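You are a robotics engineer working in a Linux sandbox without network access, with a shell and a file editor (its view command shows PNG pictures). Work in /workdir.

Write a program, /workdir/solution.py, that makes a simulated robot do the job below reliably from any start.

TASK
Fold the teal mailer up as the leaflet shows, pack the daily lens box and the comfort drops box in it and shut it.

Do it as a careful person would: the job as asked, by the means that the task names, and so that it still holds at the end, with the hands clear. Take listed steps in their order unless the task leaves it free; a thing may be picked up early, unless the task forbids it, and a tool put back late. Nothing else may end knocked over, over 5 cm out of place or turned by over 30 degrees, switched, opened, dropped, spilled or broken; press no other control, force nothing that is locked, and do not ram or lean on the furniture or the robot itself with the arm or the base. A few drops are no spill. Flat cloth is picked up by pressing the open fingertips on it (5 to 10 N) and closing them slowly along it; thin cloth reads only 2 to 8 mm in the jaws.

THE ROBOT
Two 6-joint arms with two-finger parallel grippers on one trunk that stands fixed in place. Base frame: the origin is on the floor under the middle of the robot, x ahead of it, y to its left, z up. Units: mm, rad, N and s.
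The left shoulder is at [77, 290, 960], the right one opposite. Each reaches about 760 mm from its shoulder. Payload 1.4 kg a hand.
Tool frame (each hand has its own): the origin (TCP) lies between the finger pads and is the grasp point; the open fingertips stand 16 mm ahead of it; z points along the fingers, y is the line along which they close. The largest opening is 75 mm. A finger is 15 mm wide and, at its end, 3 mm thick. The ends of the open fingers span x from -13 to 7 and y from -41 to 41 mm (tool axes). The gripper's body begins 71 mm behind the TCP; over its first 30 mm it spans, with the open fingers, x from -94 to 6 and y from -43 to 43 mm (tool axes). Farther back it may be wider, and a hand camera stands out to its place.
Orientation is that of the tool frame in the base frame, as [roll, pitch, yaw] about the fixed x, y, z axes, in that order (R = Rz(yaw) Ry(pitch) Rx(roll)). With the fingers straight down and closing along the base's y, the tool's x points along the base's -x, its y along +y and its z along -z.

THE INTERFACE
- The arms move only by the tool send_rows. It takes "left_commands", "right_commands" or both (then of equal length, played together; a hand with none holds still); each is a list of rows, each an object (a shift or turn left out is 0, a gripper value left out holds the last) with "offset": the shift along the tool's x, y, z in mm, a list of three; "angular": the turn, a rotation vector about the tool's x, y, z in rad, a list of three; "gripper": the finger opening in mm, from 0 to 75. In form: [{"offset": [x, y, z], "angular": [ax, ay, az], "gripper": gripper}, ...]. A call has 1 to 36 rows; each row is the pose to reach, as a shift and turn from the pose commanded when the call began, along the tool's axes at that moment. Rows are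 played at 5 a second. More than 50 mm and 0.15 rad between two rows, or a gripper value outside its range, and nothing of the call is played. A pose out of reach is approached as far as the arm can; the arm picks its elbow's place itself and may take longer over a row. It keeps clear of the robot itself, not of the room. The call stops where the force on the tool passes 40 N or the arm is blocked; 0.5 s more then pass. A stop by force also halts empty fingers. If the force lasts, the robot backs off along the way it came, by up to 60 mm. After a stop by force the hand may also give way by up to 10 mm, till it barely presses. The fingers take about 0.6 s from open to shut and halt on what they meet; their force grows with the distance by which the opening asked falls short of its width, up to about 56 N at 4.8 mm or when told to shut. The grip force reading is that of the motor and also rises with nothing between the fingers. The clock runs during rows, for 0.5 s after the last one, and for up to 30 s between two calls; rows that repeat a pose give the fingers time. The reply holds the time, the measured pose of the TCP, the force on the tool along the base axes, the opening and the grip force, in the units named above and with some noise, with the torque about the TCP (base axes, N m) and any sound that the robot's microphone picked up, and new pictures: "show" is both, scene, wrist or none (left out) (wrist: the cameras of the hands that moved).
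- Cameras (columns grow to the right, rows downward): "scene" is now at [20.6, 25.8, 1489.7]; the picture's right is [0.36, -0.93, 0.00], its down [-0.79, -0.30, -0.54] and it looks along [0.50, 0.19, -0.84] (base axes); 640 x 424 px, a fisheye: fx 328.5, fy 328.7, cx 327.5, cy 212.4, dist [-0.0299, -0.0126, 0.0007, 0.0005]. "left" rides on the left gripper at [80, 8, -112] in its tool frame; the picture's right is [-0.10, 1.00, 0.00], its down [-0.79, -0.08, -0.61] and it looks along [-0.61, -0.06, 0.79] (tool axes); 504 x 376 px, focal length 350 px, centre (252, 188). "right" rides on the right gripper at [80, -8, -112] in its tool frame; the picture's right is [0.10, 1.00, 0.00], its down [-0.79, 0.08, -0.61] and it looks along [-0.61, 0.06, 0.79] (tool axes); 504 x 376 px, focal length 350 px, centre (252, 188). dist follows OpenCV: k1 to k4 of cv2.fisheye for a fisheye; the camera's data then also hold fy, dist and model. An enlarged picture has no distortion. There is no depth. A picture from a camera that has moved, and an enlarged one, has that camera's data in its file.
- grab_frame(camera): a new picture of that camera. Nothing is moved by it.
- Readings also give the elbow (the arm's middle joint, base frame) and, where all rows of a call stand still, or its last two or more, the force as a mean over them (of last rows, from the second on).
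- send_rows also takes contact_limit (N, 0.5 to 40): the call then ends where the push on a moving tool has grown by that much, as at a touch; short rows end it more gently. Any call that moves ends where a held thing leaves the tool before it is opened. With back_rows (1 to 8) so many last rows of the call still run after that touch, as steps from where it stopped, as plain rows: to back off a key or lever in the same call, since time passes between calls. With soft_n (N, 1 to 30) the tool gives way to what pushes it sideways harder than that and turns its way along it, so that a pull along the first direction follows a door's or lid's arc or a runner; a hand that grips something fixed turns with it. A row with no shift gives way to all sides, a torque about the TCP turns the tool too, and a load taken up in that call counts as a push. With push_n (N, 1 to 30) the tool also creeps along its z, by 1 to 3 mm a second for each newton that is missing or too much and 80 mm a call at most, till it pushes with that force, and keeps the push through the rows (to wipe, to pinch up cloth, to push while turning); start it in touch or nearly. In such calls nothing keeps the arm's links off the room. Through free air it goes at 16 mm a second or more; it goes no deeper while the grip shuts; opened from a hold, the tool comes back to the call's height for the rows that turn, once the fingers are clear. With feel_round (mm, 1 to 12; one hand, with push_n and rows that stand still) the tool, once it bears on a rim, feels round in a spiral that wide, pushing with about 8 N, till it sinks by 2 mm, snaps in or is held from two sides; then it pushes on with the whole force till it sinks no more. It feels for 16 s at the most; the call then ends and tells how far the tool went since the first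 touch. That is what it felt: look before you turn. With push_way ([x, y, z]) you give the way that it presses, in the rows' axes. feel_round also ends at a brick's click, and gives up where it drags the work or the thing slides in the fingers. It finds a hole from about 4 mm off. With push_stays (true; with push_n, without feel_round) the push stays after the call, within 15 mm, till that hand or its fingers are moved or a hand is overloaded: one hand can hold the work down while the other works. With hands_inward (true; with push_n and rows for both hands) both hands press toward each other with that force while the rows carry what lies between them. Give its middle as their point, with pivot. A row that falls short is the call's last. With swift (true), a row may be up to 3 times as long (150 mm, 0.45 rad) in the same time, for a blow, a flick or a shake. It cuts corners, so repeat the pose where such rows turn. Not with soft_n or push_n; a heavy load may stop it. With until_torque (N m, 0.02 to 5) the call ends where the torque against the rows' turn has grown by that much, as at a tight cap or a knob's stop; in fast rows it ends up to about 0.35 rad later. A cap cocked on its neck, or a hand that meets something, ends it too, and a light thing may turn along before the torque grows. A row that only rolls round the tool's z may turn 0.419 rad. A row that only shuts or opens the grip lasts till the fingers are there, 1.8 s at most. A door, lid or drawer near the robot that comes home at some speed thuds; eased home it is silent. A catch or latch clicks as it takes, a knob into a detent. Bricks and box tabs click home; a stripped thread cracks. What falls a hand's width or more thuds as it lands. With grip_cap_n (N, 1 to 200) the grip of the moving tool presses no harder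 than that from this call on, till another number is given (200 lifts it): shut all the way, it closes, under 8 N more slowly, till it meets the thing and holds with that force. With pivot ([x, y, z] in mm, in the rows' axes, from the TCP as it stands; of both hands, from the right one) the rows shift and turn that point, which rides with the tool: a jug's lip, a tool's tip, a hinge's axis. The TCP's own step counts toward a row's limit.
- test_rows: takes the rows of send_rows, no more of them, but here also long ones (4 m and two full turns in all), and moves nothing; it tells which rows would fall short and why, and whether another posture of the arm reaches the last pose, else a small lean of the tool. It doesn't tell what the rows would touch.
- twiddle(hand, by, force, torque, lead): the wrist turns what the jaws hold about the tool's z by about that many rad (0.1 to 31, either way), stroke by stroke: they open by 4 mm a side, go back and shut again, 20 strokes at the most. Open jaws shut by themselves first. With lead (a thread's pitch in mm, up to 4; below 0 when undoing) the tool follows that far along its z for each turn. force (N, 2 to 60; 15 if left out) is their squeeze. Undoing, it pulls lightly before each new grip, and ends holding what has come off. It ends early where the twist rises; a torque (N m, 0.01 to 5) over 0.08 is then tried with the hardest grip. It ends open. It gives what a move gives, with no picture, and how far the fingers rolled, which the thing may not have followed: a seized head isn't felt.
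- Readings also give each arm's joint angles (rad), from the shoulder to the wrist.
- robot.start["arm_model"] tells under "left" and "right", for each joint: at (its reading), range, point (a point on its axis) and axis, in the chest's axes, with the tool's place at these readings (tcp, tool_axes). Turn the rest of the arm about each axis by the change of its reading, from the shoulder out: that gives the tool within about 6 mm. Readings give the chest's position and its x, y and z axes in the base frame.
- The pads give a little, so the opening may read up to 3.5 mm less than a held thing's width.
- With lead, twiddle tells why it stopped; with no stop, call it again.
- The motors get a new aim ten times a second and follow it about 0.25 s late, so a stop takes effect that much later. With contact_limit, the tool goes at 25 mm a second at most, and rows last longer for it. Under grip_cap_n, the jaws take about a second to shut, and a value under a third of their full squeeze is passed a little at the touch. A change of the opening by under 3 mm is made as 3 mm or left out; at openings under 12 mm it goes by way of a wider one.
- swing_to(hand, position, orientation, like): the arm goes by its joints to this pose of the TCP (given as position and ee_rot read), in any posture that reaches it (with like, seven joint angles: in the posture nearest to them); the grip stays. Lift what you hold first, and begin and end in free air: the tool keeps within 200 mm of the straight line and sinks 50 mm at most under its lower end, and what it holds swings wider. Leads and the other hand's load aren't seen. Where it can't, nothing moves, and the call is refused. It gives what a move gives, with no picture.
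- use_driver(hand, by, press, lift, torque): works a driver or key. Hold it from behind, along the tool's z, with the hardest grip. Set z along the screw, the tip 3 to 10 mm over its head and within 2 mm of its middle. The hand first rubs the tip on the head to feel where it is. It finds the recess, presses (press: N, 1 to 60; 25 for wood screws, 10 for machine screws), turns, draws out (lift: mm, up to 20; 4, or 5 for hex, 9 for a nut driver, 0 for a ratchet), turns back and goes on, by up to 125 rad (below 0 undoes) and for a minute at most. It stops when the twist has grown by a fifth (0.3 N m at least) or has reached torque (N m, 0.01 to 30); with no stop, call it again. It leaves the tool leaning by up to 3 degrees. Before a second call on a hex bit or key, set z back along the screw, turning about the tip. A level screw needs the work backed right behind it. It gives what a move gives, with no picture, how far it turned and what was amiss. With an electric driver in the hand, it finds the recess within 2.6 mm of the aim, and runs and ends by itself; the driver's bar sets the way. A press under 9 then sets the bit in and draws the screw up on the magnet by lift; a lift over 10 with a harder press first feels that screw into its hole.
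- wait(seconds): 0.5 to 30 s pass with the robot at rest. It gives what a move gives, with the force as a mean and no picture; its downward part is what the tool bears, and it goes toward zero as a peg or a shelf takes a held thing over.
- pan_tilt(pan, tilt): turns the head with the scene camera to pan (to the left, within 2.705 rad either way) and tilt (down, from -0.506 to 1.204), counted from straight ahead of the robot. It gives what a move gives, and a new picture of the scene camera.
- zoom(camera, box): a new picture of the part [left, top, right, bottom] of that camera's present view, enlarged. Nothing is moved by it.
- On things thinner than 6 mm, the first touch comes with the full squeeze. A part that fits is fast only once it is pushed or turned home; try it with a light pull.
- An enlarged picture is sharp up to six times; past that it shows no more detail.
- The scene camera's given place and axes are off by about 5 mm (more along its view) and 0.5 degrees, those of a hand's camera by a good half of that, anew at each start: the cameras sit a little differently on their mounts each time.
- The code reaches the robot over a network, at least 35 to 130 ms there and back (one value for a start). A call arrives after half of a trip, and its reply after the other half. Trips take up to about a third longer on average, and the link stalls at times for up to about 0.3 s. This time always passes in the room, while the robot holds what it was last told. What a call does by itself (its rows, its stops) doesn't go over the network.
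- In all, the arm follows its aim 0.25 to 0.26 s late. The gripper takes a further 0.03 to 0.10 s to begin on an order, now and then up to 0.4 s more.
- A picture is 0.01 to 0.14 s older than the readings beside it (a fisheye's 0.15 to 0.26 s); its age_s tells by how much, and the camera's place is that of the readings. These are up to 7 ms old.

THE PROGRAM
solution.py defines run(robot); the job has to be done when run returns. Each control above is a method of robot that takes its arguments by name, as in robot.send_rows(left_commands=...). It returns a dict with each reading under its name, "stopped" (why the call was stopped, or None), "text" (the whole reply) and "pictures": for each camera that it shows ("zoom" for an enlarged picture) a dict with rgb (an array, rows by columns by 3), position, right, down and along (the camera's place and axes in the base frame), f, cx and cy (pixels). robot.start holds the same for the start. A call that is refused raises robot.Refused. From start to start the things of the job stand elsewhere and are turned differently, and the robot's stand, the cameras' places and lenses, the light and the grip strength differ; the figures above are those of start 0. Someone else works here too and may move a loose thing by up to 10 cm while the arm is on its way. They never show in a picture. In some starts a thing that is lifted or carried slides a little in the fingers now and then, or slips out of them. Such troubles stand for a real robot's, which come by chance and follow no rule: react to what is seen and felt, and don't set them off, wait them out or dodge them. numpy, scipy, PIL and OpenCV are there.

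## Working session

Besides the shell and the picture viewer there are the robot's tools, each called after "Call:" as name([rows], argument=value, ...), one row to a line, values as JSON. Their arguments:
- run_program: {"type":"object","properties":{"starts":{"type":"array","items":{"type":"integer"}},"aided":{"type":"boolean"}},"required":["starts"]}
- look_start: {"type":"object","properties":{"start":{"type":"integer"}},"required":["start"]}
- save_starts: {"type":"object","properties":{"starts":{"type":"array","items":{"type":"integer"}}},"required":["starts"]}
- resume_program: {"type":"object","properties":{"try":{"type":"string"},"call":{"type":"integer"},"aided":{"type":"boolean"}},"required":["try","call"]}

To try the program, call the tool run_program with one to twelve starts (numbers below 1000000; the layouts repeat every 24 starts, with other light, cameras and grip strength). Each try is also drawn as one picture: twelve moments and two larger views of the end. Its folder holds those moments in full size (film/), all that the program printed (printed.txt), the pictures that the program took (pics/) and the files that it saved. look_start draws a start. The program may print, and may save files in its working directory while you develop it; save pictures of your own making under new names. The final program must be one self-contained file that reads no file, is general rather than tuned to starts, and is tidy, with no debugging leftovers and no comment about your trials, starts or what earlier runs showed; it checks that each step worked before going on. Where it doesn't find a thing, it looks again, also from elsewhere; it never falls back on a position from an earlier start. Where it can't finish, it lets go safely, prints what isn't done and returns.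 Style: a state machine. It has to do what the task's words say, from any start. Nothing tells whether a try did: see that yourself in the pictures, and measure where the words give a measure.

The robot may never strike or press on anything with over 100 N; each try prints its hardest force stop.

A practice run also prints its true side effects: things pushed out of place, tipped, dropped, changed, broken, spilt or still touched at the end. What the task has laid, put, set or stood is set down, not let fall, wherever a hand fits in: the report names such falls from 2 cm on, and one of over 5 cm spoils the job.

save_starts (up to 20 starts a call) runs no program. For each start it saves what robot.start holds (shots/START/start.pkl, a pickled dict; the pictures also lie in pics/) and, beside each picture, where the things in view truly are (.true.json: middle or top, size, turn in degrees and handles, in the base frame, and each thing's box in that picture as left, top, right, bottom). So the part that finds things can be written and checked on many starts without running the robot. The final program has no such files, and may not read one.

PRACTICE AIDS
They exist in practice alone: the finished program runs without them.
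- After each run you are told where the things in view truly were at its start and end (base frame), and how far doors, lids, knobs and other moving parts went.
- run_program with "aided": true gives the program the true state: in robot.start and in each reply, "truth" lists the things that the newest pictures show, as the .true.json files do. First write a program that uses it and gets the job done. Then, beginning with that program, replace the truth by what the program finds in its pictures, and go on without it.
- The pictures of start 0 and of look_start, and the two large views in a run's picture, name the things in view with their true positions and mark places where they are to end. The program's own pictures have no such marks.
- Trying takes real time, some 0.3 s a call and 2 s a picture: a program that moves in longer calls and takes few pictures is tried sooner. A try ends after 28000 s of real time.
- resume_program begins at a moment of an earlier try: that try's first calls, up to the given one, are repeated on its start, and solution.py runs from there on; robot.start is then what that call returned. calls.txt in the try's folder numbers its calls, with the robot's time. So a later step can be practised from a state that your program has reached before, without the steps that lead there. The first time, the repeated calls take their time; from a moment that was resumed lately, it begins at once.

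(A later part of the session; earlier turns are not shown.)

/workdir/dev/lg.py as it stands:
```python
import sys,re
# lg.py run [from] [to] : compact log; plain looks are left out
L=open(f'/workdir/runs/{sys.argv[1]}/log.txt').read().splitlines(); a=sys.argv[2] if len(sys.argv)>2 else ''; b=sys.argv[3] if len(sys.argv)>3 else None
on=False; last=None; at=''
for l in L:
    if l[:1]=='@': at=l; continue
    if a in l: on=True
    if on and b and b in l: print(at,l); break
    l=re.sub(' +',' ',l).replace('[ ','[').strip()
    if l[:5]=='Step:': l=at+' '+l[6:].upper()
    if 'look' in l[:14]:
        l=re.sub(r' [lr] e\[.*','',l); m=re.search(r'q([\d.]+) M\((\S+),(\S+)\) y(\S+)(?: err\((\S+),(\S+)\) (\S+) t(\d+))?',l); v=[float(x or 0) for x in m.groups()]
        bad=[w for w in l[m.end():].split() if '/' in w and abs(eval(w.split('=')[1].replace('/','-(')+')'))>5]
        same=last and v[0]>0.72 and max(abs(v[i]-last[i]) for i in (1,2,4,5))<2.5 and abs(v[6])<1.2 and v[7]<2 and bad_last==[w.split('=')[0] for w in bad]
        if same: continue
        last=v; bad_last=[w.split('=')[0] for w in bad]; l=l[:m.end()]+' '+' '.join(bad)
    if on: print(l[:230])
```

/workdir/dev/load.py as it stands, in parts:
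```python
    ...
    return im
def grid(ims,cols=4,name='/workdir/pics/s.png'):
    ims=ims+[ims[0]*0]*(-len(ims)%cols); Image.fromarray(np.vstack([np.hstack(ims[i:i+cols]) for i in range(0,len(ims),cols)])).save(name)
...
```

Call:
run_program(starts=[12,13,14,15,16])

```text
start 12: the program ran to its end; ended at 1204 s after 1405 calls; force stops 0; side effects: none; picture: runs/069_start12/film.png
truly, at the start (base frame, mm): teal mailer middle [444.0, 79.0, 741.0], turned -72.0 degrees; daily lens box middle [382.0, 389.0, 750.0], turned -3.0 degrees; teal mailer inside top [448.0, 80.0, 743.0], turned -72.0 degrees; comfort drops box middle [391.0, -252.0, 749.0], turned 94.0 degrees; teal mailer front wall middle [363.0, 53.0, 741.0], turned to 0.0 degrees (shut 90.0, open 0.0); teal mailer right front ear middle [398.0, -50.0, 741.0], turned to -0.0 degrees (shut 90.0, open 0.0); teal mailer left front ear middle [331.0, 157.0, 741.0], turned to -0.0 degrees (shut 90.0, open 0.0); teal mailer left inner wall middle [386.0, 259.0, 741.0], turned to 0.0 degrees (shut 90.0, open 0.0); teal mailer left wall top middle [396.0, 226.0, 741.0], turned to 0.0 degrees (shut 90.0, open 0.0); teal mailer right outer wall middle [482.0, -35.0, 741.0], turned to -0.0 degrees (shut 90.0, open 0.0); teal mailer left outer wall middle [407.0, 193.0, 741.0], turned to -0.0 degrees (shut 90.0, open 0.0); teal mailer right wall top middle [492.0, -68.0, 741.0], turned to 0.0 degrees (shut 90.0, open 0.0); teal mailer right inner wall middle [503.0, -101.0, 741.0], turned to 0.0 degrees (shut 90.0, open 0.0); teal mailer left back ear middle [491.0, 209.0, 741.0], turned to 0.0 degrees (shut 90.0, open 0.0); teal mailer right back ear middle [558.0, 2.0, 741.0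], turned to 0.0 degrees (shut 90.0, open 0.0); teal mailer back wall middle [526.0, 106.0, 741.0], turned to -0.0 degrees (shut 90.0, open 0.0)
truly, at the end (base frame, mm): teal mailer middle [383.0, 54.0, 741.0], turned -86.0 degrees; daily lens box middle [392.0, 56.0, 753.0], turned -86.0 degrees; teal mailer left wall top middle [377.0, 139.0, 805.0], turned to 84.6 degrees (shut 90.0, open 0.0); teal mailer left front ear middle [346.0, 137.0, 772.0], turned to 89.5 degrees (shut 90.0, open 0.0); teal mailer left outer wall middle [377.0, 143.0, 773.0], turned to 89.6 degrees (shut 90.0, open 0.0); orange t-shirt middle [602.0, 487.0, 768.0], its own corners (two of the hem, then the upper outer ends) [[539.0, 505.0, 742.0], [568.0, 418.0, 742.0], [598.0, 391.0, 741.0], [558.0, 569.0, 741.0]], the middle of its top edge [702.0, 466.0, 742.0], 20% lying open; teal mailer left inner wall middle [377.0, 136.0, 774.0], turned to 94.7 degrees (shut 90.0, open 0.0); teal mailer left lid wing middle [379.0, 132.0, 779.0], turned to 89.1 degrees (shut 90.0, open 0.0); mailing box middle [593.0, -375.0, 770.0], turned 126.0 degrees; teal mailer lid middle [384.0, 54.0, 802.0], turned to 91.3 degrees (shut 90.0, open 0.0)
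truly, parts that move: teal mailer front wall turns from 90 (shut) to 0 (open) degrees: 0 at the start, -3.9 to 144.7 on the way, 89.2 at the end; teal mailer right front ear turns from 90 (shut) to 0 (open) degrees: -0 at the start, -23 to 155.6 on the way, 89.5 at the end; teal mailer left front ear turns from 90 (shut) to 0 (open) degrees: -0 at the start, -23 to 155.9 on the way, 89.5 at the end; teal mailer left inner wall turns from 90 (shut) to 0 (open) degrees: 0 at the start, 0 to 104.6 on the way, 94.7 at the end; teal mailer left wall top turns from 90 (shut) to 0 (open) degrees: 0 at the start, 0 to 98.7 on the way, 84.6 at the end; teal mailer right outer wall turns from 90 (shut) to 0 (open) degrees: -0 at the start, -0 to 90.4 on the way, 89.6 at the end; teal mailer left outer wall turns from 90 (shut) to 0 (open) degrees: -0 at the start, -0.2 to 90.4 on the way, 89.6 at the end; teal mailer right wall top turns from 90 (shut) to 0 (open) degrees: 0 at the start, -0.3 to 99.4 on the way, 83.6 at the end
Step: survey the table
Step: lay the daily lens box aside
Step: lay the comfort drops box aside
Step: raise the back wall
Trouble: a move would fall short: right hand would fall short: row 7, 8, 9 (row 7: the arm would meet the robot's body; short by 8.0 mm and 0.017 rad; no clear posture reaches the last pose from here; it does with the tool turned by [-0.157, 0.209, -0.035] rad about the base axes)
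Step: raise the back wall
Step: bring the mailer within reach
Step: raise the front wall
Step: fold the front wall up
Step: fold the back wall up
Step: fold the left ears in
Step: fold the right ears in
Step: roll the left side wall in
Step: bring the mailer within reach
Step: roll the right side wall in
Step: bend the lid back
Step: pack the daily lens box
Step: pack the comfort drops box
Step: bend the left wing in
Step: bend the right wing in
Step: bend the tuck
Step: shut the lid
Done: the mailer is folded, packed and shut.

start 13: the program ran to its end; ended at 1184 s after 1387 calls; force stops 0; side effects: none; picture: runs/069_start13/film.png
truly, at the start (base frame, mm): teal mailer middle [460.0, 30.0, 741.0], turned -92.0 degrees; daily lens box middle [483.0, 314.0, 750.0], turned 9.0 degrees; teal mailer inside top [464.0, 30.0, 743.0], turned -92.0 degrees; comfort drops box middle [457.0, -250.0, 749.0], turned -21.0 degrees; teal mailer right front ear middle [372.0, -76.0, 741.0], turned to -0.0 degrees (shut 90.0, open 0.0); teal mailer right outer wall middle [456.0, -90.0, 741.0], turned to -0.0 degrees (shut 90.0, open 0.0); teal mailer right wall top middle [455.0, -125.0, 741.0], turned to 0.0 degrees (shut 90.0, open 0.0); teal mailer front wall middle [375.0, 33.0, 741.0], turned to 0.0 degrees (shut 90.0, open 0.0); teal mailer right inner wall middle [454.0, -159.0, 741.0], turned to 0.0 degrees (shut 90.0, open 0.0); teal mailer right back ear middle [540.0, -81.0, 741.0], turned to 0.0 degrees (shut 90.0, open 0.0); teal mailer left front ear middle [379.0, 142.0, 741.0], turned to -0.0 degrees (shut 90.0, open 0.0); teal mailer back wall middle [545.0, 27.0, 741.0], turned to -0.0 degrees (shut 90.0, open 0.0); teal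 mailer left outer wall middle [464.0, 150.0, 741.0], turned to -0.0 degrees (shut 90.0, open 0.0); teal mailer right lid wing middle [626.0, -75.0, 741.0], turned to 0.0 degrees (shut 90.0, open 0.0); teal mailer left wall top middle [465.0, 185.0, 741.0], turned to 0.0 degrees (shut 90.0, open 0.0); teal mailer left back ear middle [547.0, 136.0, 741.0], turned to 0.0 degrees (shut 90.0, open 0.0)
truly, at the end (base frame, mm): teal mailer middle [383.0, 26.0, 741.0], turned -86.0 degrees; daily lens box middle [390.0, 31.0, 753.0], turned -86.0 degrees; mailing box middle [574.0, -424.0, 770.0], turned 46.0 degrees; teal mailer left wall top middle [377.0, 111.0, 805.0], turned to 83.8 degrees (shut 90.0, open 0.0); teal mailer left front ear middle [346.0, 109.0, 772.0], turned to 89.5 degrees (shut 90.0, open 0.0); teal mailer left outer wall middle [377.0, 114.0, 773.0], turned to 89.6 degrees (shut 90.0, open 0.0); teal mailer left inner wall middle [377.0, 107.0, 774.0], turned to 95.5 degrees (shut 90.0, open 0.0); teal mailer left lid wing middle [379.0, 103.0, 779.0], turned to 89.1 degrees (shut 90.0, open 0.0); orange t-shirt middle [652.0, 487.0, 768.0], its own corners (two of the hem, then the upper outer ends) [[589.0, 505.0, 742.0], [618.0, 418.0, 742.0], [648.0, 391.0, 741.0], [608.0, 569.0, 741.0]], the middle of its top edge [752.0, 466.0, 742.0], 20% lying open; teal mailer right wall top middle [388.0, -59.0, 805.0], turned to 83.8 degrees (shut 90.0, open 0.0); teal mailer right front ear middle [358.0, -61.0, 772.0], turned to 89.5 degrees (shut 90.0, open 0.0); teal mailer right outer wall middle [389.0, -63.0, 773.0], turned to 89.6 degrees (shut 90.0, open 0.0)
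truly, parts that move: teal mailer right front ear turns from 90 (shut) to 0 (open) degrees: -0 at the start, -32.3 to 150.2 on the way, 89.5 at the end; teal mailer right outer wall turns from 90 (shut) to 0 (open) degrees: -0 at the start, -0 to 90.4 on the way, 89.6 at the end; teal mailer right wall top turns from 90 (shut) to 0 (open) degrees: 0 at the start, 0 to 99.4 on the way, 83.8 at the end; teal mailer front wall turns from 90 (shut) to 0 (open) degrees: 0 at the start, -3.9 to 148 on the way, 89.4 at the end; teal mailer right inner wall turns from 90 (shut) to 0 (open) degrees: 0 at the start, 0 to 106.1 on the way, 95.5 at the end; teal mailer right back ear turns from 90 (shut) to 0 (open) degrees: 0 at the start, -4.8 to 144.7 on the way, 89.5 at the end; teal mailer left front ear turns from 90 (shut) to 0 (open) degrees: -0 at the start, -32.3 to 156.5 on the way, 89.5 at the end; teal mailer back wall turns from 90 (shut) to 0 (open) degrees: -0 at the start, -0.7 to 103.4 on the way, 91 at the end
Step: survey the table
Step: lay the daily lens box aside
Step: lay the comfort drops box aside
Step: raise the back wall
Step: raise the front wall
Step: fold the front wall up
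Step: fold the back wall up
Step: fold the left ears in
Step: fold the right ears in
Step: bring the mailer within reach
Step: roll the left side wall in
Step: roll the right side wall in
Step: bring the mailer within reach
Step: bend the lid back
Step: pack the daily lens box
Step: pack the comfort drops box
Step: bend the left wing in
Step: bend the right wing in
Step: bend the tuck
Step: shut the lid
Done: the mailer is folded, packed and shut.

start 14: the program ran to its end; ended at 1263 s after 1391 calls; force stops 0; side effects: none; picture: runs/069_start14/film.png
truly, at the start (base frame, mm): teal mailer middle [409.0, 10.0, 741.0], turned -66.0 degrees; daily lens box middle [411.0, 313.0, 750.0], turned -62.0 degrees; teal mailer inside top [412.0, 12.0, 743.0], turned -66.0 degrees; comfort drops box middle [415.0, -339.0, 749.0], turned -92.0 degrees; teal mailer right front ear middle [376.0, -123.0, 741.0], turned to -0.0 degrees (shut 90.0, open 0.0); teal mailer right wall top middle [471.0, -131.0, 741.0], turned to 0.0 degrees (shut 90.0, open 0.0); teal mailer right outer wall middle [457.0, -99.0, 741.0], turned to -0.0 degrees (shut 90.0, open 0.0); teal mailer right inner wall middle [485.0, -163.0, 741.0], turned to 0.0 degrees (shut 90.0, open 0.0); teal mailer front wall middle [331.0, -24.0, 741.0], turned to 0.0 degrees (shut 90.0, open 0.0); teal mailer left front ear middle [288.0, 76.0, 741.0], turned to -0.0 degrees (shut 90.0, open 0.0); teal mailer left outer wall middle [360.0, 120.0, 741.0], turned to -0.0 degrees (shut 90.0, open 0.0); teal mailer left wall top middle [346.0, 152.0, 741.0], turned to 0.0 degrees (shut 90.0, open 0.0); teal mailer left inner wall middle [332.0, 183.0, 741.0], turned to 0.0 degrees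 (shut 90.0, open 0.0); teal mailer right back ear middle [529.0, -55.0, 741.0], turned to 0.0 degrees (shut 90.0, open 0.0); teal mailer back wall middle [487.0, 45.0, 741.0], turned to -0.0 degrees (shut 90.0, open 0.0); teal mailer left back ear middle [441.0, 144.0, 741.0], turned to 0.0 degrees (shut 90.0, open 0.0)
truly, at the end (base frame, mm): teal mailer middle [391.0, 6.0, 741.0], turned -87.0 degrees; daily lens box middle [398.0, 12.0, 753.0], turned -87.0 degrees; orange t-shirt middle [602.0, 437.0, 768.0], its own corners (two of the hem, then the upper outer ends) [[539.0, 455.0, 742.0], [568.0, 368.0, 742.0], [598.0, 341.0, 741.0], [558.0, 519.0, 741.0]], the middle of its top edge [702.0, 416.0, 742.0], 20% lying open; mailing box middle [619.0, -452.0, 770.0], turned 92.0 degrees; teal mailer left wall top middle [387.0, 91.0, 805.0], turned to 83.3 degrees (shut 90.0, open 0.0); teal mailer left front ear middle [357.0, 90.0, 772.0], turned to 89.5 degrees (shut 90.0, open 0.0); teal mailer right wall top middle [396.0, -79.0, 805.0], turned to 80.6 degrees (shut 90.0, open 0.0); teal mailer left outer wall middle [387.0, 95.0, 773.0], turned to 89.6 degrees (shut 90.0, open 0.0); teal mailer right front ear middle [365.0, -80.0, 772.0], turned to 89.5 degrees (shut 90.0, open 0.0); teal mailer left inner wall middle [387.0, 88.0, 774.0], turned to 96.0 degrees (shut 90.0, open 0.0); teal mailer right outer wall middle [396.0, -82.0, 773.0], turned to 89.6 degrees (shut 90.0, open 0.0); teal mailer left lid wing middle [389.0, 84.0, 779.0], turned to 89.1 degrees (shut 90.0, open 0.0); teal mailer right inner wall middle [396.0, -75.0, 775.0], turned to 98.6 degrees (shut 90.0, open 0.0); teal mailer right lid wing middle [397.0, -71.0, 779.0], turned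 to 89.1 degrees (shut 90.0, open 0.0)
truly, parts that move: teal mailer right front ear turns from 90 (shut) to 0 (open) degrees: -0 at the start, -31 to 159.1 on the way, 89.5 at the end; teal mailer right wall top turns from 90 (shut) to 0 (open) degrees: 0 at the start, -0.3 to 99.5 on the way, 80.6 at the end; teal mailer right outer wall turns from 90 (shut) to 0 (open) degrees: -0 at the start, -0.2 to 90.4 on the way, 89.6 at the end; teal mailer right inner wall turns from 90 (shut) to 0 (open) degrees: 0 at the start, 0 to 110.4 on the way, 98.6 at the end; teal mailer front wall turns from 90 (shut) to 0 (open) degrees: 0 at the start, -3.3 to 147.8 on the way, 89.4 at the end; teal mailer left front ear turns from 90 (shut) to 0 (open) degrees: -0 at the start, -31 to 155.3 on the way, 89.5 at the end; teal mailer left outer wall turns from 90 (shut) to 0 (open) degrees: -0 at the start, -0 to 90.7 on the way, 89.6 at the end; teal mailer left wall top turns from 90 (shut) to 0 (open) degrees: 0 at the start, 0 to 98.5 on the way, 83.3 at the end
Step: survey the table
Step: lay the daily lens box aside
Step: lay the comfort drops box aside
Step: raise the back wall
Step: bring the mailer within reach
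Step: raise the front wall
Step: fold the front wall up
Step: fold the back wall up
Step: fold the left ears in
Step: fold the right ears in
Step: roll the left side wall in
Step: roll the right side wall in
Step: bring the mailer within reach
Step: bend the lid back
Step: pack the daily lens box
Step: pack the comfort drops box
Step: bend the left wing in
Step: bend the right wing in
Step: bend the tuck
Step: shut the lid
Done: the mailer is folded, packed and shut.

start 15: the program ran to its end; ended at 856 s after 864 calls; force stops 0; side effects: none; picture: runs/069_start15/film.png
truly, at the start (base frame, mm): teal mailer middle [417.0, -49.0, 741.0], turned -84.0 degrees; daily lens box middle [408.0, 287.0, 750.0], turned -109.0 degrees; teal mailer inside top [421.0, -49.0, 743.0], turned -84.0 degrees; comfort drops box middle [420.0, -404.0, 749.0], turned -129.0 degrees; teal mailer left front ear middle [322.0, 51.0, 741.0], turned to -0.0 degrees (shut 90.0, open 0.0); teal mailer right inner wall middle [436.0, -237.0, 741.0], turned to 0.0 degrees (shut 90.0, open 0.0); teal mailer left wall top middle [401.0, 105.0, 741.0], turned to 0.0 degrees (shut 90.0, open 0.0); teal mailer left outer wall middle [405.0, 70.0, 741.0], turned to -0.0 degrees (shut 90.0, open 0.0); teal mailer right wall top middle [433.0, -203.0, 741.0], turned to 0.0 degrees (shut 90.0, open 0.0); teal mailer left inner wall middle [398.0, 139.0, 741.0], turned to 0.0 degrees (shut 90.0, open 0.0); teal mailer right front ear middle [344.0, -166.0, 741.0], turned to -0.0 degrees (shut 90.0, open 0.0); teal mailer right outer wall middle [429.0, -169.0, 741.0], turned to -0.0 degrees (shut 90.0, open 0.0); teal mailer front wall middle [332.0, -58.0, 741.0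], turned to 0.0 degrees (shut 90.0, open 0.0); teal mailer left back ear middle [490.0, 67.0, 741.0], turned to 0.0 degrees (shut 90.0, open 0.0); teal mailer right back ear middle [512.0, -149.0, 741.0], turned to 0.0 degrees (shut 90.0, open 0.0); teal mailer back wall middle [502.0, -41.0, 741.0], turned to -0.0 degrees (shut 90.0, open 0.0)
truly, at the end (base frame, mm): teal mailer middle [405.0, -52.0, 742.0], turned -90.0 degrees; daily lens box middle [358.0, 332.0, 750.0], turned -179.0 degrees; teal mailer inside top [409.0, -52.0, 743.0], turned -90.0 degrees; comfort drops box middle [365.0, -429.0, 749.0], turned -179.0 degrees; teal mailer right inner wall middle [405.0, -241.0, 742.0], turned to 0.1 degrees (shut 90.0, open 0.0); teal mailer right wall top middle [405.0, -207.0, 742.0], turned to -0.2 degrees (shut 90.0, open 0.0); teal mailer right outer wall middle [405.0, -172.0, 742.0], turned to 0.1 degrees (shut 90.0, open 0.0); orange t-shirt middle [602.0, 387.0, 768.0], its own corners (two of the hem, then the upper outer ends) [[539.0, 405.0, 742.0], [568.0, 318.0, 742.0], [598.0, 291.0, 741.0], [558.0, 469.0, 741.0]], the middle of its top edge [702.0, 366.0, 742.0], 20% lying open; teal mailer right back ear middle [476.0, -153.0, 772.0], turned to 46.9 degrees (shut 90.0, open 0.0); teal mailer left inner wall middle [404.0, 137.0, 742.0], turned to -0.0 degrees (shut 90.0, open 0.0); teal mailer left wall top middle [404.0, 103.0, 742.0], turned to 0.1 degrees (shut 90.0, open 0.0); teal mailer right lid wing middle [556.0, -152.0, 805.0], turned to 0.0 degrees (shut 90.0, open 0.0); teal mailer front wall middle [348.0, -52.0, 773.0], turned to 85.5 degrees (shut 90.0, open 0.0)
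truly, parts that move: teal mailer left front ear turns from 90 (shut) to 0 (open) degrees: -0 at the start, -33 to 153.9 on the way, 87.2 at the end; teal mailer right inner wall turns from 90 (shut) to 0 (open) degrees: 0 at the start, 0 to 0.2 on the way, 0.1 at the end; teal mailer left wall top turns from 90 (shut) to 0 (open) degrees: 0 at the start, 0 to 0.1 on the way, 0.1 at the end; teal mailer left outer wall turns from 90 (shut) to 0 (open) degrees: -0 at the start, -0 to 0.5 on the way, 0.2 at the end; teal mailer right wall top turns from 90 (shut) to 0 (open) degrees: 0 at the start, -0.2 to 0.4 on the way, -0.2 at the end; teal mailer left inner wall turns from 90 (shut) to 0 (open) degrees: 0 at the start, 0 to 0 on the way, -0 at the end; teal mailer right front ear turns from 90 (shut) to 0 (open) degrees: -0 at the start, -33 to 158.7 on the way, 76 at the end; teal mailer right outer wall turns from 90 (shut) to 0 (open) degrees: -0 at the start, -0 to 3 on the way, 0.1 at the end
Step: survey the table
Step: lay the daily lens box aside
Step: lay the comfort drops box aside
Step: raise the back wall
Step: bring the mailer within reach
Step: raise the front wall
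Step: fold the front wall up
Step: fold the back wall up
Step: fold the left ears in
Step: fold the right ears in
Step: fold the right ears in
Step: fold the right ears in
Step: bring the mailer within reach
Step: fold the right ears in
Not done: fold the right ears in and what comes after it.

start 16: the program ran to its end; ended at 1240 s after 1435 calls; force stops 0; side effects: none; picture: runs/069_start16/film.png
truly, at the start (base frame, mm): teal mailer middle [440.0, 99.0, 741.0], turned -114.0 degrees; daily lens box middle [381.0, 443.0, 750.0], turned -119.0 degrees; teal mailer inside top [444.0, 97.0, 743.0], turned -114.0 degrees; comfort drops box middle [381.0, -283.0, 749.0], turned 98.0 degrees; teal mailer left front ear middle [407.0, 232.0, 741.0], turned to -0.0 degrees (shut 90.0, open 0.0); teal mailer front wall middle [362.0, 133.0, 741.0], turned to 0.0 degrees (shut 90.0, open 0.0); teal mailer right front ear middle [319.0, 33.0, 741.0], turned to -0.0 degrees (shut 90.0, open 0.0); teal mailer right inner wall middle [363.0, -74.0, 741.0], turned to 0.0 degrees (shut 90.0, open 0.0); teal mailer right wall top middle [377.0, -43.0, 741.0], turned to 0.0 degrees (shut 90.0, open 0.0); teal mailer left outer wall middle [488.0, 208.0, 741.0], turned to -0.0 degrees (shut 90.0, open 0.0); teal mailer right outer wall middle [391.0, -11.0, 741.0], turned to -0.0 degrees (shut 90.0, open 0.0); teal mailer left wall top middle [503.0, 240.0, 741.0], turned to 0.0 degrees (shut 90.0, open 0.0); teal mailer left inner wall middle [516.0, 272.0, 741.0], turned to 0.0 degrees (shut 90.0, open 0.0); teal mailer right back ear middle [473.0, -35.0, 741.0], turned to 0.0 degrees (shut 90.0, open 0.0); teal mailer left back ear middle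 [561.0, 164.0, 741.0], turned to 0.0 degrees (shut 90.0, open 0.0); teal mailer back wall middle [518.0, 64.0, 741.0], turned to -0.0 degrees (shut 90.0, open 0.0)
truly, at the end (base frame, mm): teal mailer middle [388.0, 45.0, 741.0], turned -93.0 degrees; daily lens box middle [389.0, 54.0, 753.0], turned 92.0 degrees; teal mailer left wall top middle [392.0, 130.0, 805.0], turned to 82.0 degrees (shut 90.0, open 0.0); teal mailer left front ear middle [362.0, 131.0, 772.0], turned to 89.5 degrees (shut 90.0, open 0.0); orange t-shirt middle [602.0, 537.0, 768.0], its own corners (two of the hem, then the upper outer ends) [[539.0, 555.0, 742.0], [568.0, 468.0, 742.0], [598.0, 441.0, 741.0], [558.0, 619.0, 741.0]], the middle of its top edge [702.0, 516.0, 742.0], 20% lying open; teal mailer left outer wall middle [392.0, 133.0, 773.0], turned to 89.6 degrees (shut 90.0, open 0.0); teal mailer left inner wall middle [392.0, 126.0, 774.0], turned to 97.3 degrees (shut 90.0, open 0.0); teal mailer left lid wing middle [393.0, 122.0, 779.0], turned to 89.1 degrees (shut 90.0, open 0.0); mailing box middle [655.0, -388.0, 770.0], turned 12.0 degrees
truly, parts that move: teal mailer left front ear turns from 90 (shut) to 0 (open) degrees: -0 at the start, -13 to 159.1 on the way, 89.5 at the end; teal mailer front wall turns from 90 (shut) to 0 (open) degrees: 0 at the start, -3.7 to 141.2 on the way, 89.4 at the end; teal mailer right front ear turns from 90 (shut) to 0 (open) degrees: -0 at the start, -13 to 153.2 on the way, 89.5 at the end; teal mailer right inner wall turns from 90 (shut) to 0 (open) degrees: 0 at the start, -0.1 to 110.8 on the way, 96.1 at the end; teal mailer right wall top turns from 90 (shut) to 0 (open) degrees: 0 at the start, 0 to 99.7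 on the way, 83.2 at the end; teal mailer left outer wall turns from 90 (shut) to 0 (open) degrees: -0 at the start, -0 to 90.4 on the way, 89.6 at the end; teal mailer right outer wall turns from 90 (shut) to 0 (open) degrees: -0 at the start, -0.1 to 90.4 on the way, 89.6 at the end; teal mailer left wall top turns from 90 (shut) to 0 (open) degrees: 0 at the start, -0.3 to 98.1 on the way, 82 at the end
Step: survey the table
Step: lay the daily lens box aside
Step: lay the comfort drops box aside
Step: raise the back wall
Step: bring the mailer within reach
Step: raise the front wall
Step: fold the front wall up
Step: fold the back wall up
Step: fold the left ears in
Step: fold the right ears in
Step: roll the left side wall in
Step: bring the mailer within reach
Step: roll the right side wall in
Step: bend the lid back
Step: pack the daily lens box
Step: pack the comfort drops box
Step: bend the left wing in
Step: bend the left wing in
Step: bend the right wing in
Step: bend the tuck
Step: shut the lid
Done: the mailer is folded, packed and shut.
```

```bash
cd /workdir && ls runs/069_start15 && ls runs/069_start15/pics | wc -l && ls runs/069_start15/pics | tail -60 && head -5 runs/069_start15/calls.txt && cat dev/lg2.sh dev/inject.py dev/aid.py dev/mk.sh
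```

```text
calls.txt
film
film.png
pics
printed.txt
solution.py
212
504_zoom.json
504_zoom.png
509_zoom.json
509_zoom.png
523_zoom.json
523_zoom.png
593_zoom.json
593_zoom.png
594_zoom.json
594_zoom.png
595_zoom.json
595_zoom.png
598_zoom.json
598_zoom.png
609_zoom.json
609_zoom.png
681_zoom.json
681_zoom.png
682_zoom.json
682_zoom.png
683_zoom.json
683_zoom.png
686_zoom.json
686_zoom.png
699_zoom.json
699_zoom.png
740_zoom.json
740_zoom.png
741_zoom.json
741_zoom.png
742_zoom.json
742_zoom.png
745_zoom.json
745_zoom.png
758_zoom.json
758_zoom.png
827_zoom.json
827_zoom.png
828_zoom.json
828_zoom.png
829_zoom.json
829_zoom.png
832_zoom.json
832_zoom.png
853_zoom.json
853_zoom.png
854_zoom.json
854_zoom.png
855_zoom.json
855_zoom.png
858_zoom.json
858_zoom.png
871_zoom.json
871_zoom.png
914_zoom.json
914_zoom.png
915_zoom.json
915_zoom.png
916_zoom.json
916_zoom.png
1 0.8 s swing_to
2 1.6 s swing_to
3 1.8 s test_rows
4 4.9 s send_rows
5 5.7 s swing_to
#!/bin/bash
python3 /workdir/dev/lg.py "$@" | sed -E 's/ (Lbe|Lfe|Rbe|Rfe)=(89|90|91)\b//g; s/ [LR]o=90 [LR]t=(79|8[0-5])\b//g; s/ [LR]i=(9[5-9]|100)\b//g' | cut -c1-215
# fault injection, keyed by the layout
LAYOUT={0:(461,-58),1:(483,-112),2:(457,23),3:(421,-84),4:(429,-5),5:(431,53),6:(476,39),7:(460,-26),8:(415,-24),9:(433,83),10:(473,-134),11:(413,138)}
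FAULTS={}; ACTIVE=[]
_run=run
def run(robot):
    if not RESUME:
        c=tpose(things(robot.start.get('truth')))[1]['centre']; n=min(LAYOUT,key=lambda n:np.hypot(*np.subtract(LAYOUT[n],c[:2])))
        ACTIVE[:]=FAULTS.get(n,[]); say('layout',n,ACTIVE)
    _run(robot)
def fault(name):
    if name in ACTIVE: ACTIVE.remove(name); say('  FAULT',name); return True
def seat_tabs(s,hand):
    if fault('seat%d'%(len(s.latched)+1)): return False
    return Job.seat_tabs(s,hand)
Dev.seat_tabs=seat_tabs
def swing_lid(s,w,h):
    keep=LID_WAY[:]
    if fault('miss'): LID_WAY[:]=[(a,min(b,72),c) for a,b,c in keep]
    try: return Job.swing_lid(s,w,h)
    finally: LID_WAY[:]=keep
Dev.swing_lid=swing_lid
def carry(s,product,poses):
    for i,pose in enumerate(poses):
        hand=s.carried[0]
        if len(poses)==4 and i>=1 and fault('drop%d%s'%(i,product.name[0])):
            s.rig.move(hand,hand.aim.pose.toward(pose,0.55),pace=25); s.rig.set_grip(hand,70); s.rig.set_grip(hand,0,newtons=10); s.note('dropped')
        Job.carry(s,product,[pose])
Dev.carry=carry
PRODS[:]=[]
# ======== dev harness
import pickle, traceback, json
np.set_printoptions(precision=1, suppress=True, linewidth=200)
CAL0={-1:([-8.1,-13.0,6.0,-23.8,-14.4,30.2],[-3.5,2.2,2.3,-6.9,-3.1,0.4]),1:([14.7,-6.8,2.9,-30.1,40.4,42.7],[0.7,0.1,-0.7,-3.7,-3.6,-1.8])}
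def tname(n):
    n=n[12:]
    for w,s in (('left ',1),('right ',-1)):
        if n.startswith(w): return ({'outer wall':'outer','inner wall':'inner','wall top':'top','lid wing':'wing'}.get(n[len(w):],n[len(w):]),s)
    return {'front wall':'front','back wall':'back','tuck flap':'tuck'}.get(n,n)
def short(k): return k if isinstance(k,str) else 'LR'[k[1]<0]+''.join(w[0] for w in k[0].split())
def things(t): return (t.get('things',[]) if isinstance(t,dict) else t) or []
def pix(c,P):
    d=np.asarray(P,float)-c['position']; x,y,z=d@c['right'],d@c['down'],d@c['along']
    if c.get('model')=='fisheye':
        r=np.hypot(x,y)+1e-9; t=np.arctan2(r,z); k=c['dist']; td=t*(1+k[0]*t**2+k[1]*t**4+k[2]*t**6+k[3]*t**8)
        return np.array([c['cx']+c['f']*td*x/r,c['cy']+c['fy']*td*y/r])
    return np.array([c['cx']+c['f']*x/z,c['cy']+c['f']*y/z])
def tpose(truth):
    t=[t for t in truth if t['name']=='teal mailer']
    if not t: return None,None
    t=t[0]; return Pose(np.array([*t['centre'][:2],740.]),turn(Z,(t['yaw']+180)%180-90)),t
PRODS=[]; DIGITS=0; QUIET=[]
def tline(truth):
    p,t=tpose(truth); s='' if t is None else 'M(%d,%d,%d) y%d t%d '%(*t['centre'],(t['yaw']+180)%180-90,t['tilt'])
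    return s+' '.join(sorted('%s=%.*f'%(short(tname(t['name'])),DIGITS,t['now']) for t in truth if 'now' in t and abs(t['now'])>1.5 and not any(w in t['name'] for w in QUIET)))+''.join(' %s(%d,%d,%d) y%d t%d'%(t['name'][:5],*t['centre'],t['yaw'],t['tilt']) for t in truth if t['name'][:5] in PRODS)
LOG=[]; OUT=[]
def say(*a):
    OUT.append(' '.join(map(str,a)))
_print=print
def print(*a):
    say(*a)
    if a[0] in('Trouble:','Not done:') or str(a[0]).startswith('Done'): _print(str(OUT[-1])[:160])
class Wrap:
    def __init__(s,r,n=0): s.r=r; s.start=r.start; s.Refused=r.Refused; s.n=n; s.last=None
    def __getattr__(s,k):
        f=getattr(s.r,k)
        def g(**kw):
            s.n+=1; r=f(**kw)
            if k in('zoom','grab_frame'): s.last=(list(r['pictures'].values())[0],things(r.get('truth')))
            return r
        return g
def plain(x):
    if isinstance(x,Product): return ('#prod',x.name)
    if isinstance(x,Pose): return ('#pose',x.p,x.R)
    if isinstance(x,Way): return ('#way',plain(x.pose),x.grip,x.push)
    if isinstance(x,Mailer): return ('#mailer',plain(x.pose),dict(x.angles))
    if isinstance(x,Hand): return ('#hand',x.side)
    if isinstance(x,dict): return {plain(k):plain(v) for k,v in x.items()}
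    if isinstance(x,(list,tuple)): return type(x)(map(plain,x))
    return x.copy() if isinstance(x,np.ndarray) else x
def rich(x,hands=None):
    if isinstance(x,tuple) and x and isinstance(x[0],str) and x[0][:1]=='#':
        k=x[0]
        return {p.name:p for p in PRODUCTS}[x[1]] if k=='#prod' else Pose(*x[1:]) if k=='#pose' else Way(rich(x[1]),*x[2:]) if k=='#way' else hands[x[1]] if k=='#hand' else Mailer(rich(x[1]),x[2])
    if isinstance(x,dict): return {rich(k,hands):rich(v,hands) for k,v in x.items()}
    if isinstance(x,(list,tuple)): return type(x)(rich(v,hands) for v in x)
    return x
def now(t): return {tname(x['name']):x['now'] for x in t if 'now' in x and x['name'].startswith('teal')}
def sm(m,free): return 'M(%.0f,%.0f) y%.1f '%(*m.pose.p[:2],yaw_of(m.pose))+' '.join('%s=%.0f'%(short(k),m.angles[k]) for k in free)
NOTES=True
class Dev(Job):
    def state(s):
        return plain(dict(job={k:v for k,v in vars(s).items() if k not in('rig','eyes','hands','robot')},hands={k:dict(vars(h)) for k,h in s.hands.items()},fix=s.eyes.fix,scene={k:(np.zeros(v.shape,bool) if k=='rgb' else v) for k,v in s.eyes.scene.items()} if len(LOG)<3 else None,call=s.rig.robot.n,clock=s.rig.reply.get('clock')))
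    def keep(s,tag,**k):
        pic,t=s.rig.robot.last or (None,[])
        if pic is not None and not isinstance(pic['rgb'],bytes): pic=dict(pic,rgb=cv2.imencode('.jpg',pic['rgb'][...,::-1],[cv2.IMWRITE_JPEG_QUALITY,96,cv2.IMWRITE_JPEG_SAMPLING_FACTOR,cv2.IMWRITE_JPEG_SAMPLING_FACTOR_444])[1].tobytes())
        LOG.append(dict(tag=tag,pic=pic,truth=t,state=s.state(),**plain(k))); return t
    def hl(s):
        return ' '.join('%s e%s F%s w%.1f'%(h.name[0],np.round(h.pose().at(TIP)-h.aim.pose.at(TIP)).astype(int),np.round(h.force).astype(int),h.width)+('' if not h.aim.push.any() else ' P%s'%np.round(h.aim.push).astype(int)) for h in s.hands.values() if np.linalg.norm(h.aim.pose.p-PARKED.mirrored(h.side).p)>20)
    def note(s,tag,cam=None):
        if not NOTES: return
        if tag in('down','pinched'): return say('  .',tag,s.hl())
        if tag=='grip':
            h=s.carried[0]; P=h.pose().then(GRASP.inverted()); pic=s.eyes.from_hand(h); r=_fp(cam,pic,P.p[2]); t=[t for t in s.keep('grip',cam=pic.pose,level=P.p[2]) if t['name']==cam.name]
            return say('  [%d] grip'%(len(LOG)-1),'none' if r is None else '%s y%.0f'%(np.round(P.local(r.p)[:2],1),yaw_of(P.inverted().then(r))),'true %s t%d'%(np.round(P.local(np.array(t[0]['centre']))).astype(int),t[0]['tilt']) if t else '',s.hl())
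        if cam: s.rig.robot.grab_frame(camera=cam)
        else: s.eyes.from_head(s.mailer.pose.at(20,0,50),200)
        t=s.keep(tag); say('  [%d] %s:'%(len(LOG)-1,tag),tline(t),'|',s.hl())
    def sightings(s,leeway):
        for i,(m,q) in enumerate(Job.sightings(s,leeway)):
            t=s.keep('look',seen=m,share=q,leeway=leeway); T,tt=tpose(t); a=now(t)
            say('  [%d] look%s q%.2f'%(len(LOG)-1,i or '',q),'M(%.0f,%.0f) y%.0f'%(*m.pose.p[:2],yaw_of(m.pose)),'' if T is None else 'err(%.0f,%.0f) %.1f t%d'%(*(m.pose.p-T.p)[:2],yaw_of(m.pose)-yaw_of(T),tt['tilt']),
                ' '.join('%s=%.0f%s'%(short(k),m.angles[k],'/%.0f'%a[k] if k in a else '') for k in m.angles if k in s.free or abs(a.get(k,m.angles[k])-m.angles[k])>4),s.hl())
            yield m,q
_cal=Eyes.calibrate
def cal(s,bearings):
    D.keep('cal',bearings=[tuple(b) for b in bearings]); _cal(s,bearings); say('  cal',len(bearings),[np.round(h.offsets*1000).astype(int).tolist() for h in s.rig.hands.values()])
Eyes.calibrate=cal
_fp=find_product
def find_product(product,picture,level=TABLE,expected=None):
    r=_fp(product,picture,level,expected)
    if 'D' in globals():
        t=[t for t in D.keep('find',seen=r,cam=picture.pose,level=level) if t['name']==product.name]
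        was=D.lying.get(product)
        if r is None or was is None or r.gap(was)[0]>2.5: say('  [%d] find'%(len(LOG)-1),product.name[:5],'none' if r is None else '(%.0f,%.0f) y%.0f'%(*r.p[:2],yaw_of(r)),'true (%d,%d,%d) y%d t%d'%(*t[0]['centre'],t[0]['yaw'],t[0]['tilt']) if t else '')
    return r
_fl=fit_lid
def fit_lid(m,p):
    r,q=_fl(m,p)
    if 'D' in globals():
        a=now(D.keep('lid',seen=r,cam=p.pose)); say('  [%d] side q%.2f lid=%.0f/%.0f tuck=%.0f/%.0f'%(len(LOG)-1,q,r.angles['lid'],a.get('lid',999),r.angles['tuck'],a.get('tuck',999)),np.round(r.pose.p-m.pose.p))
    return r,q
_take=Rig.take
def take(s,reply):
    t=[l[:150] for l in reply.get('text','').split('\n') if l.startswith('heard')]
    if t: say('  SOUND',t)
    if reply.get('stopped'): say('  STOP',reply['stopped'][:70])
    return _take(s,reply)
Rig.take=take
class DevMachine(Machine):
    stop=None
    def choose(s):
        s.job.keep('choose',passed=sorted(s.passed)); say('@%d [%d] t=%s'%(s.job.rig.robot.n,len(LOG)-1,s.job.rig.reply.get('clock'))); flush(False)
        r=Machine.choose(s)
        if s.step and s.stop and any(w in s.step.name for w in s.stop): return None
        return r
    def recover(s):
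        say('  at',s.job.hl())
        if s.job.mailer: s.job.note('trouble')
        return Machine.recover(s)
    def work(s):
        try: return Machine.work(s)
        except Trouble as e: say('  from',[(f.name,f.lineno) for f in traceback.extract_tb(e.__traceback__)][2:6]); raise
def flush(all=True):
    open('log.txt','w').write('\n'.join(OUT)+'\n')
    if all: pickle.dump(LOG,open('log.pkl','wb'))
def restore(robot,*runs):
    if not isinstance(runs[-1],int):
        found=[(abs(e['state']['clock']-robot.start['clock'])+sum(np.abs(np.array(e['state']['hands'][k]['reading'][1])-robot.start[n+'_position']).max() for k,n in ((1,'left'),(-1,'right'))),r,i) for r in runs for i,e in enumerate(pickle.load(open('/workdir/runs/%s/log.pkl'%r,'rb'))) if e['tag']=='choose']
        runs=min(found)[1:]; say('resumed',min(found))
    run,i=runs
    L=pickle.load(open('/workdir/runs/%s/log.pkl'%run,'rb')); st=L[i]['state']; w=Wrap(robot,st['call'])
    d=Dev.__new__(Dev); d.rig=r=Rig.__new__(Rig); d.eyes=e=Eyes.__new__(Eyes); r.robot=e.robot=w; e.rig=r; r.clicks=0; r.reply=robot.start
    r.left,r.right=Hand('left',1),Hand('right',-1); d.hands=r.hands={1:r.left,-1:r.right}
    for k,h in r.hands.items(): vars(h).update(rich(st['hands'][k]))
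    d.lid_down=bool(st["job"].get("swings")); d.lid_home=False; d.tuck_set=st["job"]["mailer"][2]["tuck"]>42; r.clicks=2*len(st["job"]["latched"]); PASSED[:]=L[i].get('passed',[]); vars(d).update(rich(st['job'],r.hands)); e.fix=rich(st['fix']); e.scene=[x['state']['scene'] for x in L[:3] if x['state']['scene']][-1]
    return d
import glob
PASSED=[]; RESUME=None; STOP=None
def work(d): m=DevMachine(d); m.stop=STOP; m.passed=set(PASSED); m.run()
def run(robot):
    global D
    D=d=restore(robot,*RESUME) if RESUME else Dev(Wrap(robot))
    try: work(d)
    except Exception as e:
        _print('ERR',[(f.name,f.lineno) for f in traceback.extract_tb(e.__traceback__)][1:],repr(e)[:500])
    finally: say('end t=%s'%d.rig.reply.get('clock')); flush()
#!/bin/bash
# usage: mk.sh  (overrides on stdin)
cd /workdir; cat > dev/work.py; cat src/[0-8]*.py dev/aid.py dev/work.py > solution.py; python3 -m py_compile solution.py; python3 -m pyflakes <(cat src/[0-8]*.py) 2>/dev/null | head
```

View /workdir/runs/069_start15/film.png

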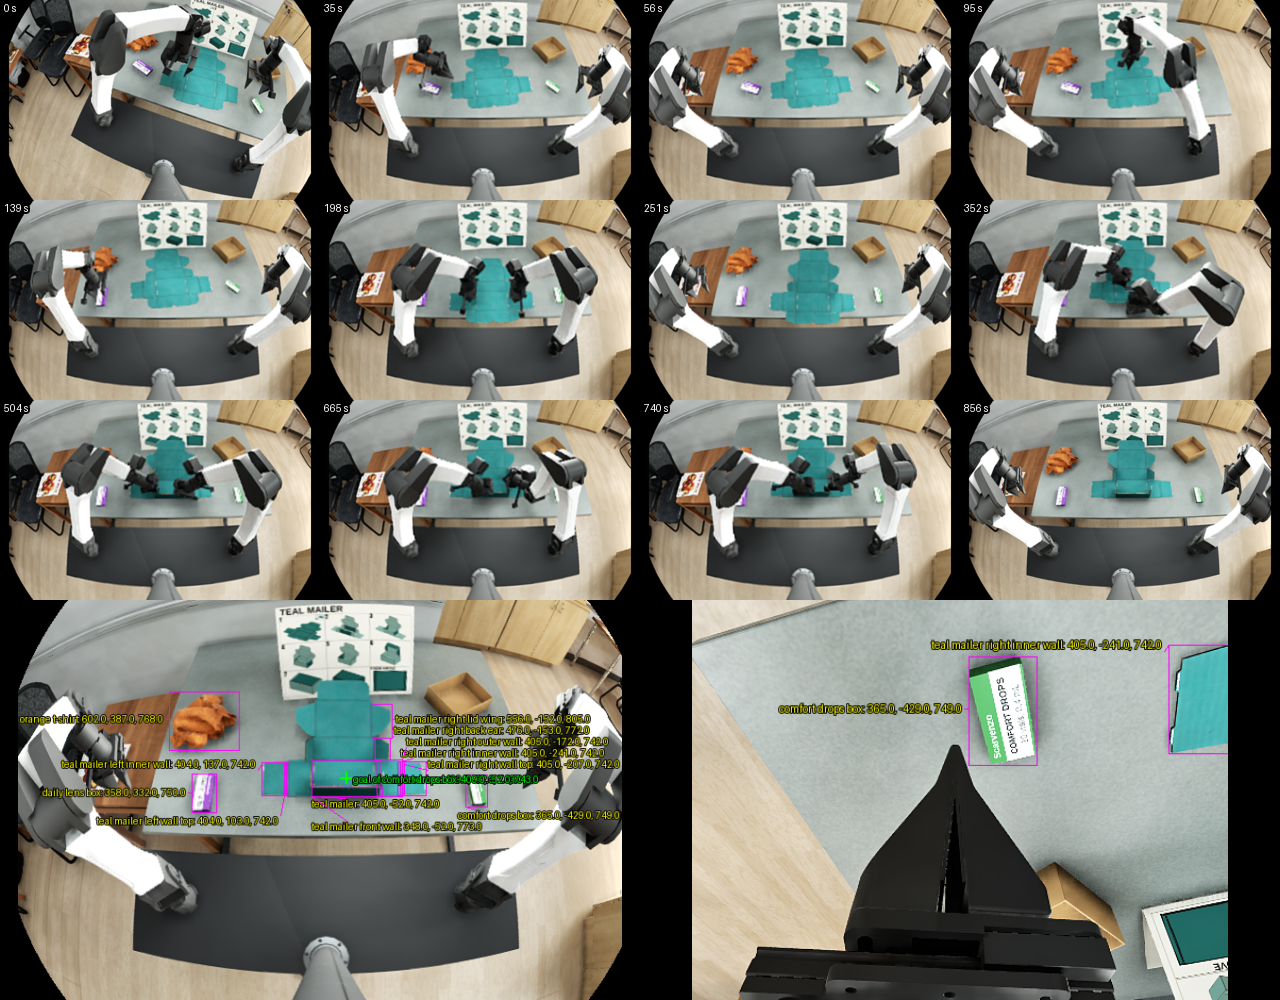

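```bash
cd /workdir && python3 - <<'EOF'
import cv2,numpy as np,glob
d='runs/069_start15/pics/'
ns=[504,509,523,593,594,609,681,682,699,740,741,758,827,828,853,871,914]
ims=[]
for n in [504,523,593,609,681,699,740,758,827,853,871,914]:
    im=cv2.imread(d+'%d_zoom.png'%n); im=cv2.resize(im,(420,int(420*im.shape[0]/im.shape[1]))); im=cv2.copyMakeBorder(im,0,max(0,420-im.shape[0]),0,0,0)[:420]
    cv2.putText(im,str(n),(5,20),0,0.7,(0,0,255),2); ims.append(im)
cv2.imwrite('pics/s.png',np.vstack([np.hstack(ims[i:i+4]) for i in (0,4,8)]))
EOF
awk '$4=="zoom" || $4=="wait" || $4=="swing_to"' runs/069_start15/calls.txt | awk '$1>420' | tr '\n' ';'; wc -l runs/069_start15/calls.txt
```

```text
429 392.9 s swing_to;432 398.4 s swing_to;433 398.5 s zoom;434 398.9 s zoom;435 399.2 s zoom;438 402.5 s zoom;449 429.8 s wait;458 441.0 s swing_to;461 444.9 s swing_to;462 445.0 s zoom;463 445.4 s zoom;464 445.7 s zoom;469 451.9 s zoom;482 460.9 s zoom;505 484.6 s wait;532 514.9 s wait;545 530.8 s swing_to;548 536.5 s swing_to;549 536.6 s zoom;550 537.1 s zoom;551 537.4 s zoom;554 542.5 s zoom;565 549.9 s zoom;590 575.2 s wait;617 605.1 s wait;630 620.1 s swing_to;633 626.3 s swing_to;634 626.4 s zoom;635 626.9 s zoom;636 627.2 s zoom;639 632.3 s zoom;652 640.9 s zoom;675 664.8 s wait;688 679.9 s swing_to;691 684.0 s swing_to;692 684.1 s zoom;693 684.5 s zoom;694 684.8 s zoom;697 690.1 s zoom;710 699.0 s zoom;733 722.7 s wait;760 751.6 s wait;773 766.8 s swing_to;776 772.9 s swing_to;777 773.0 s zoom;778 773.5 s zoom;779 773.8 s zoom;782 778.8 s zoom;801 796.5 s swing_to;802 796.6 s zoom;803 797.1 s zoom;804 797.3 s zoom;807 802.4 s zoom;820 811.1 s zoom;845 836.3 s wait;858 851.3 s swing_to;861 855.1 s swing_to;862 855.3 s zoom;863 855.7 s zoom;864 856.0 s zoom;864 runs/069_start15/calls.txt
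```

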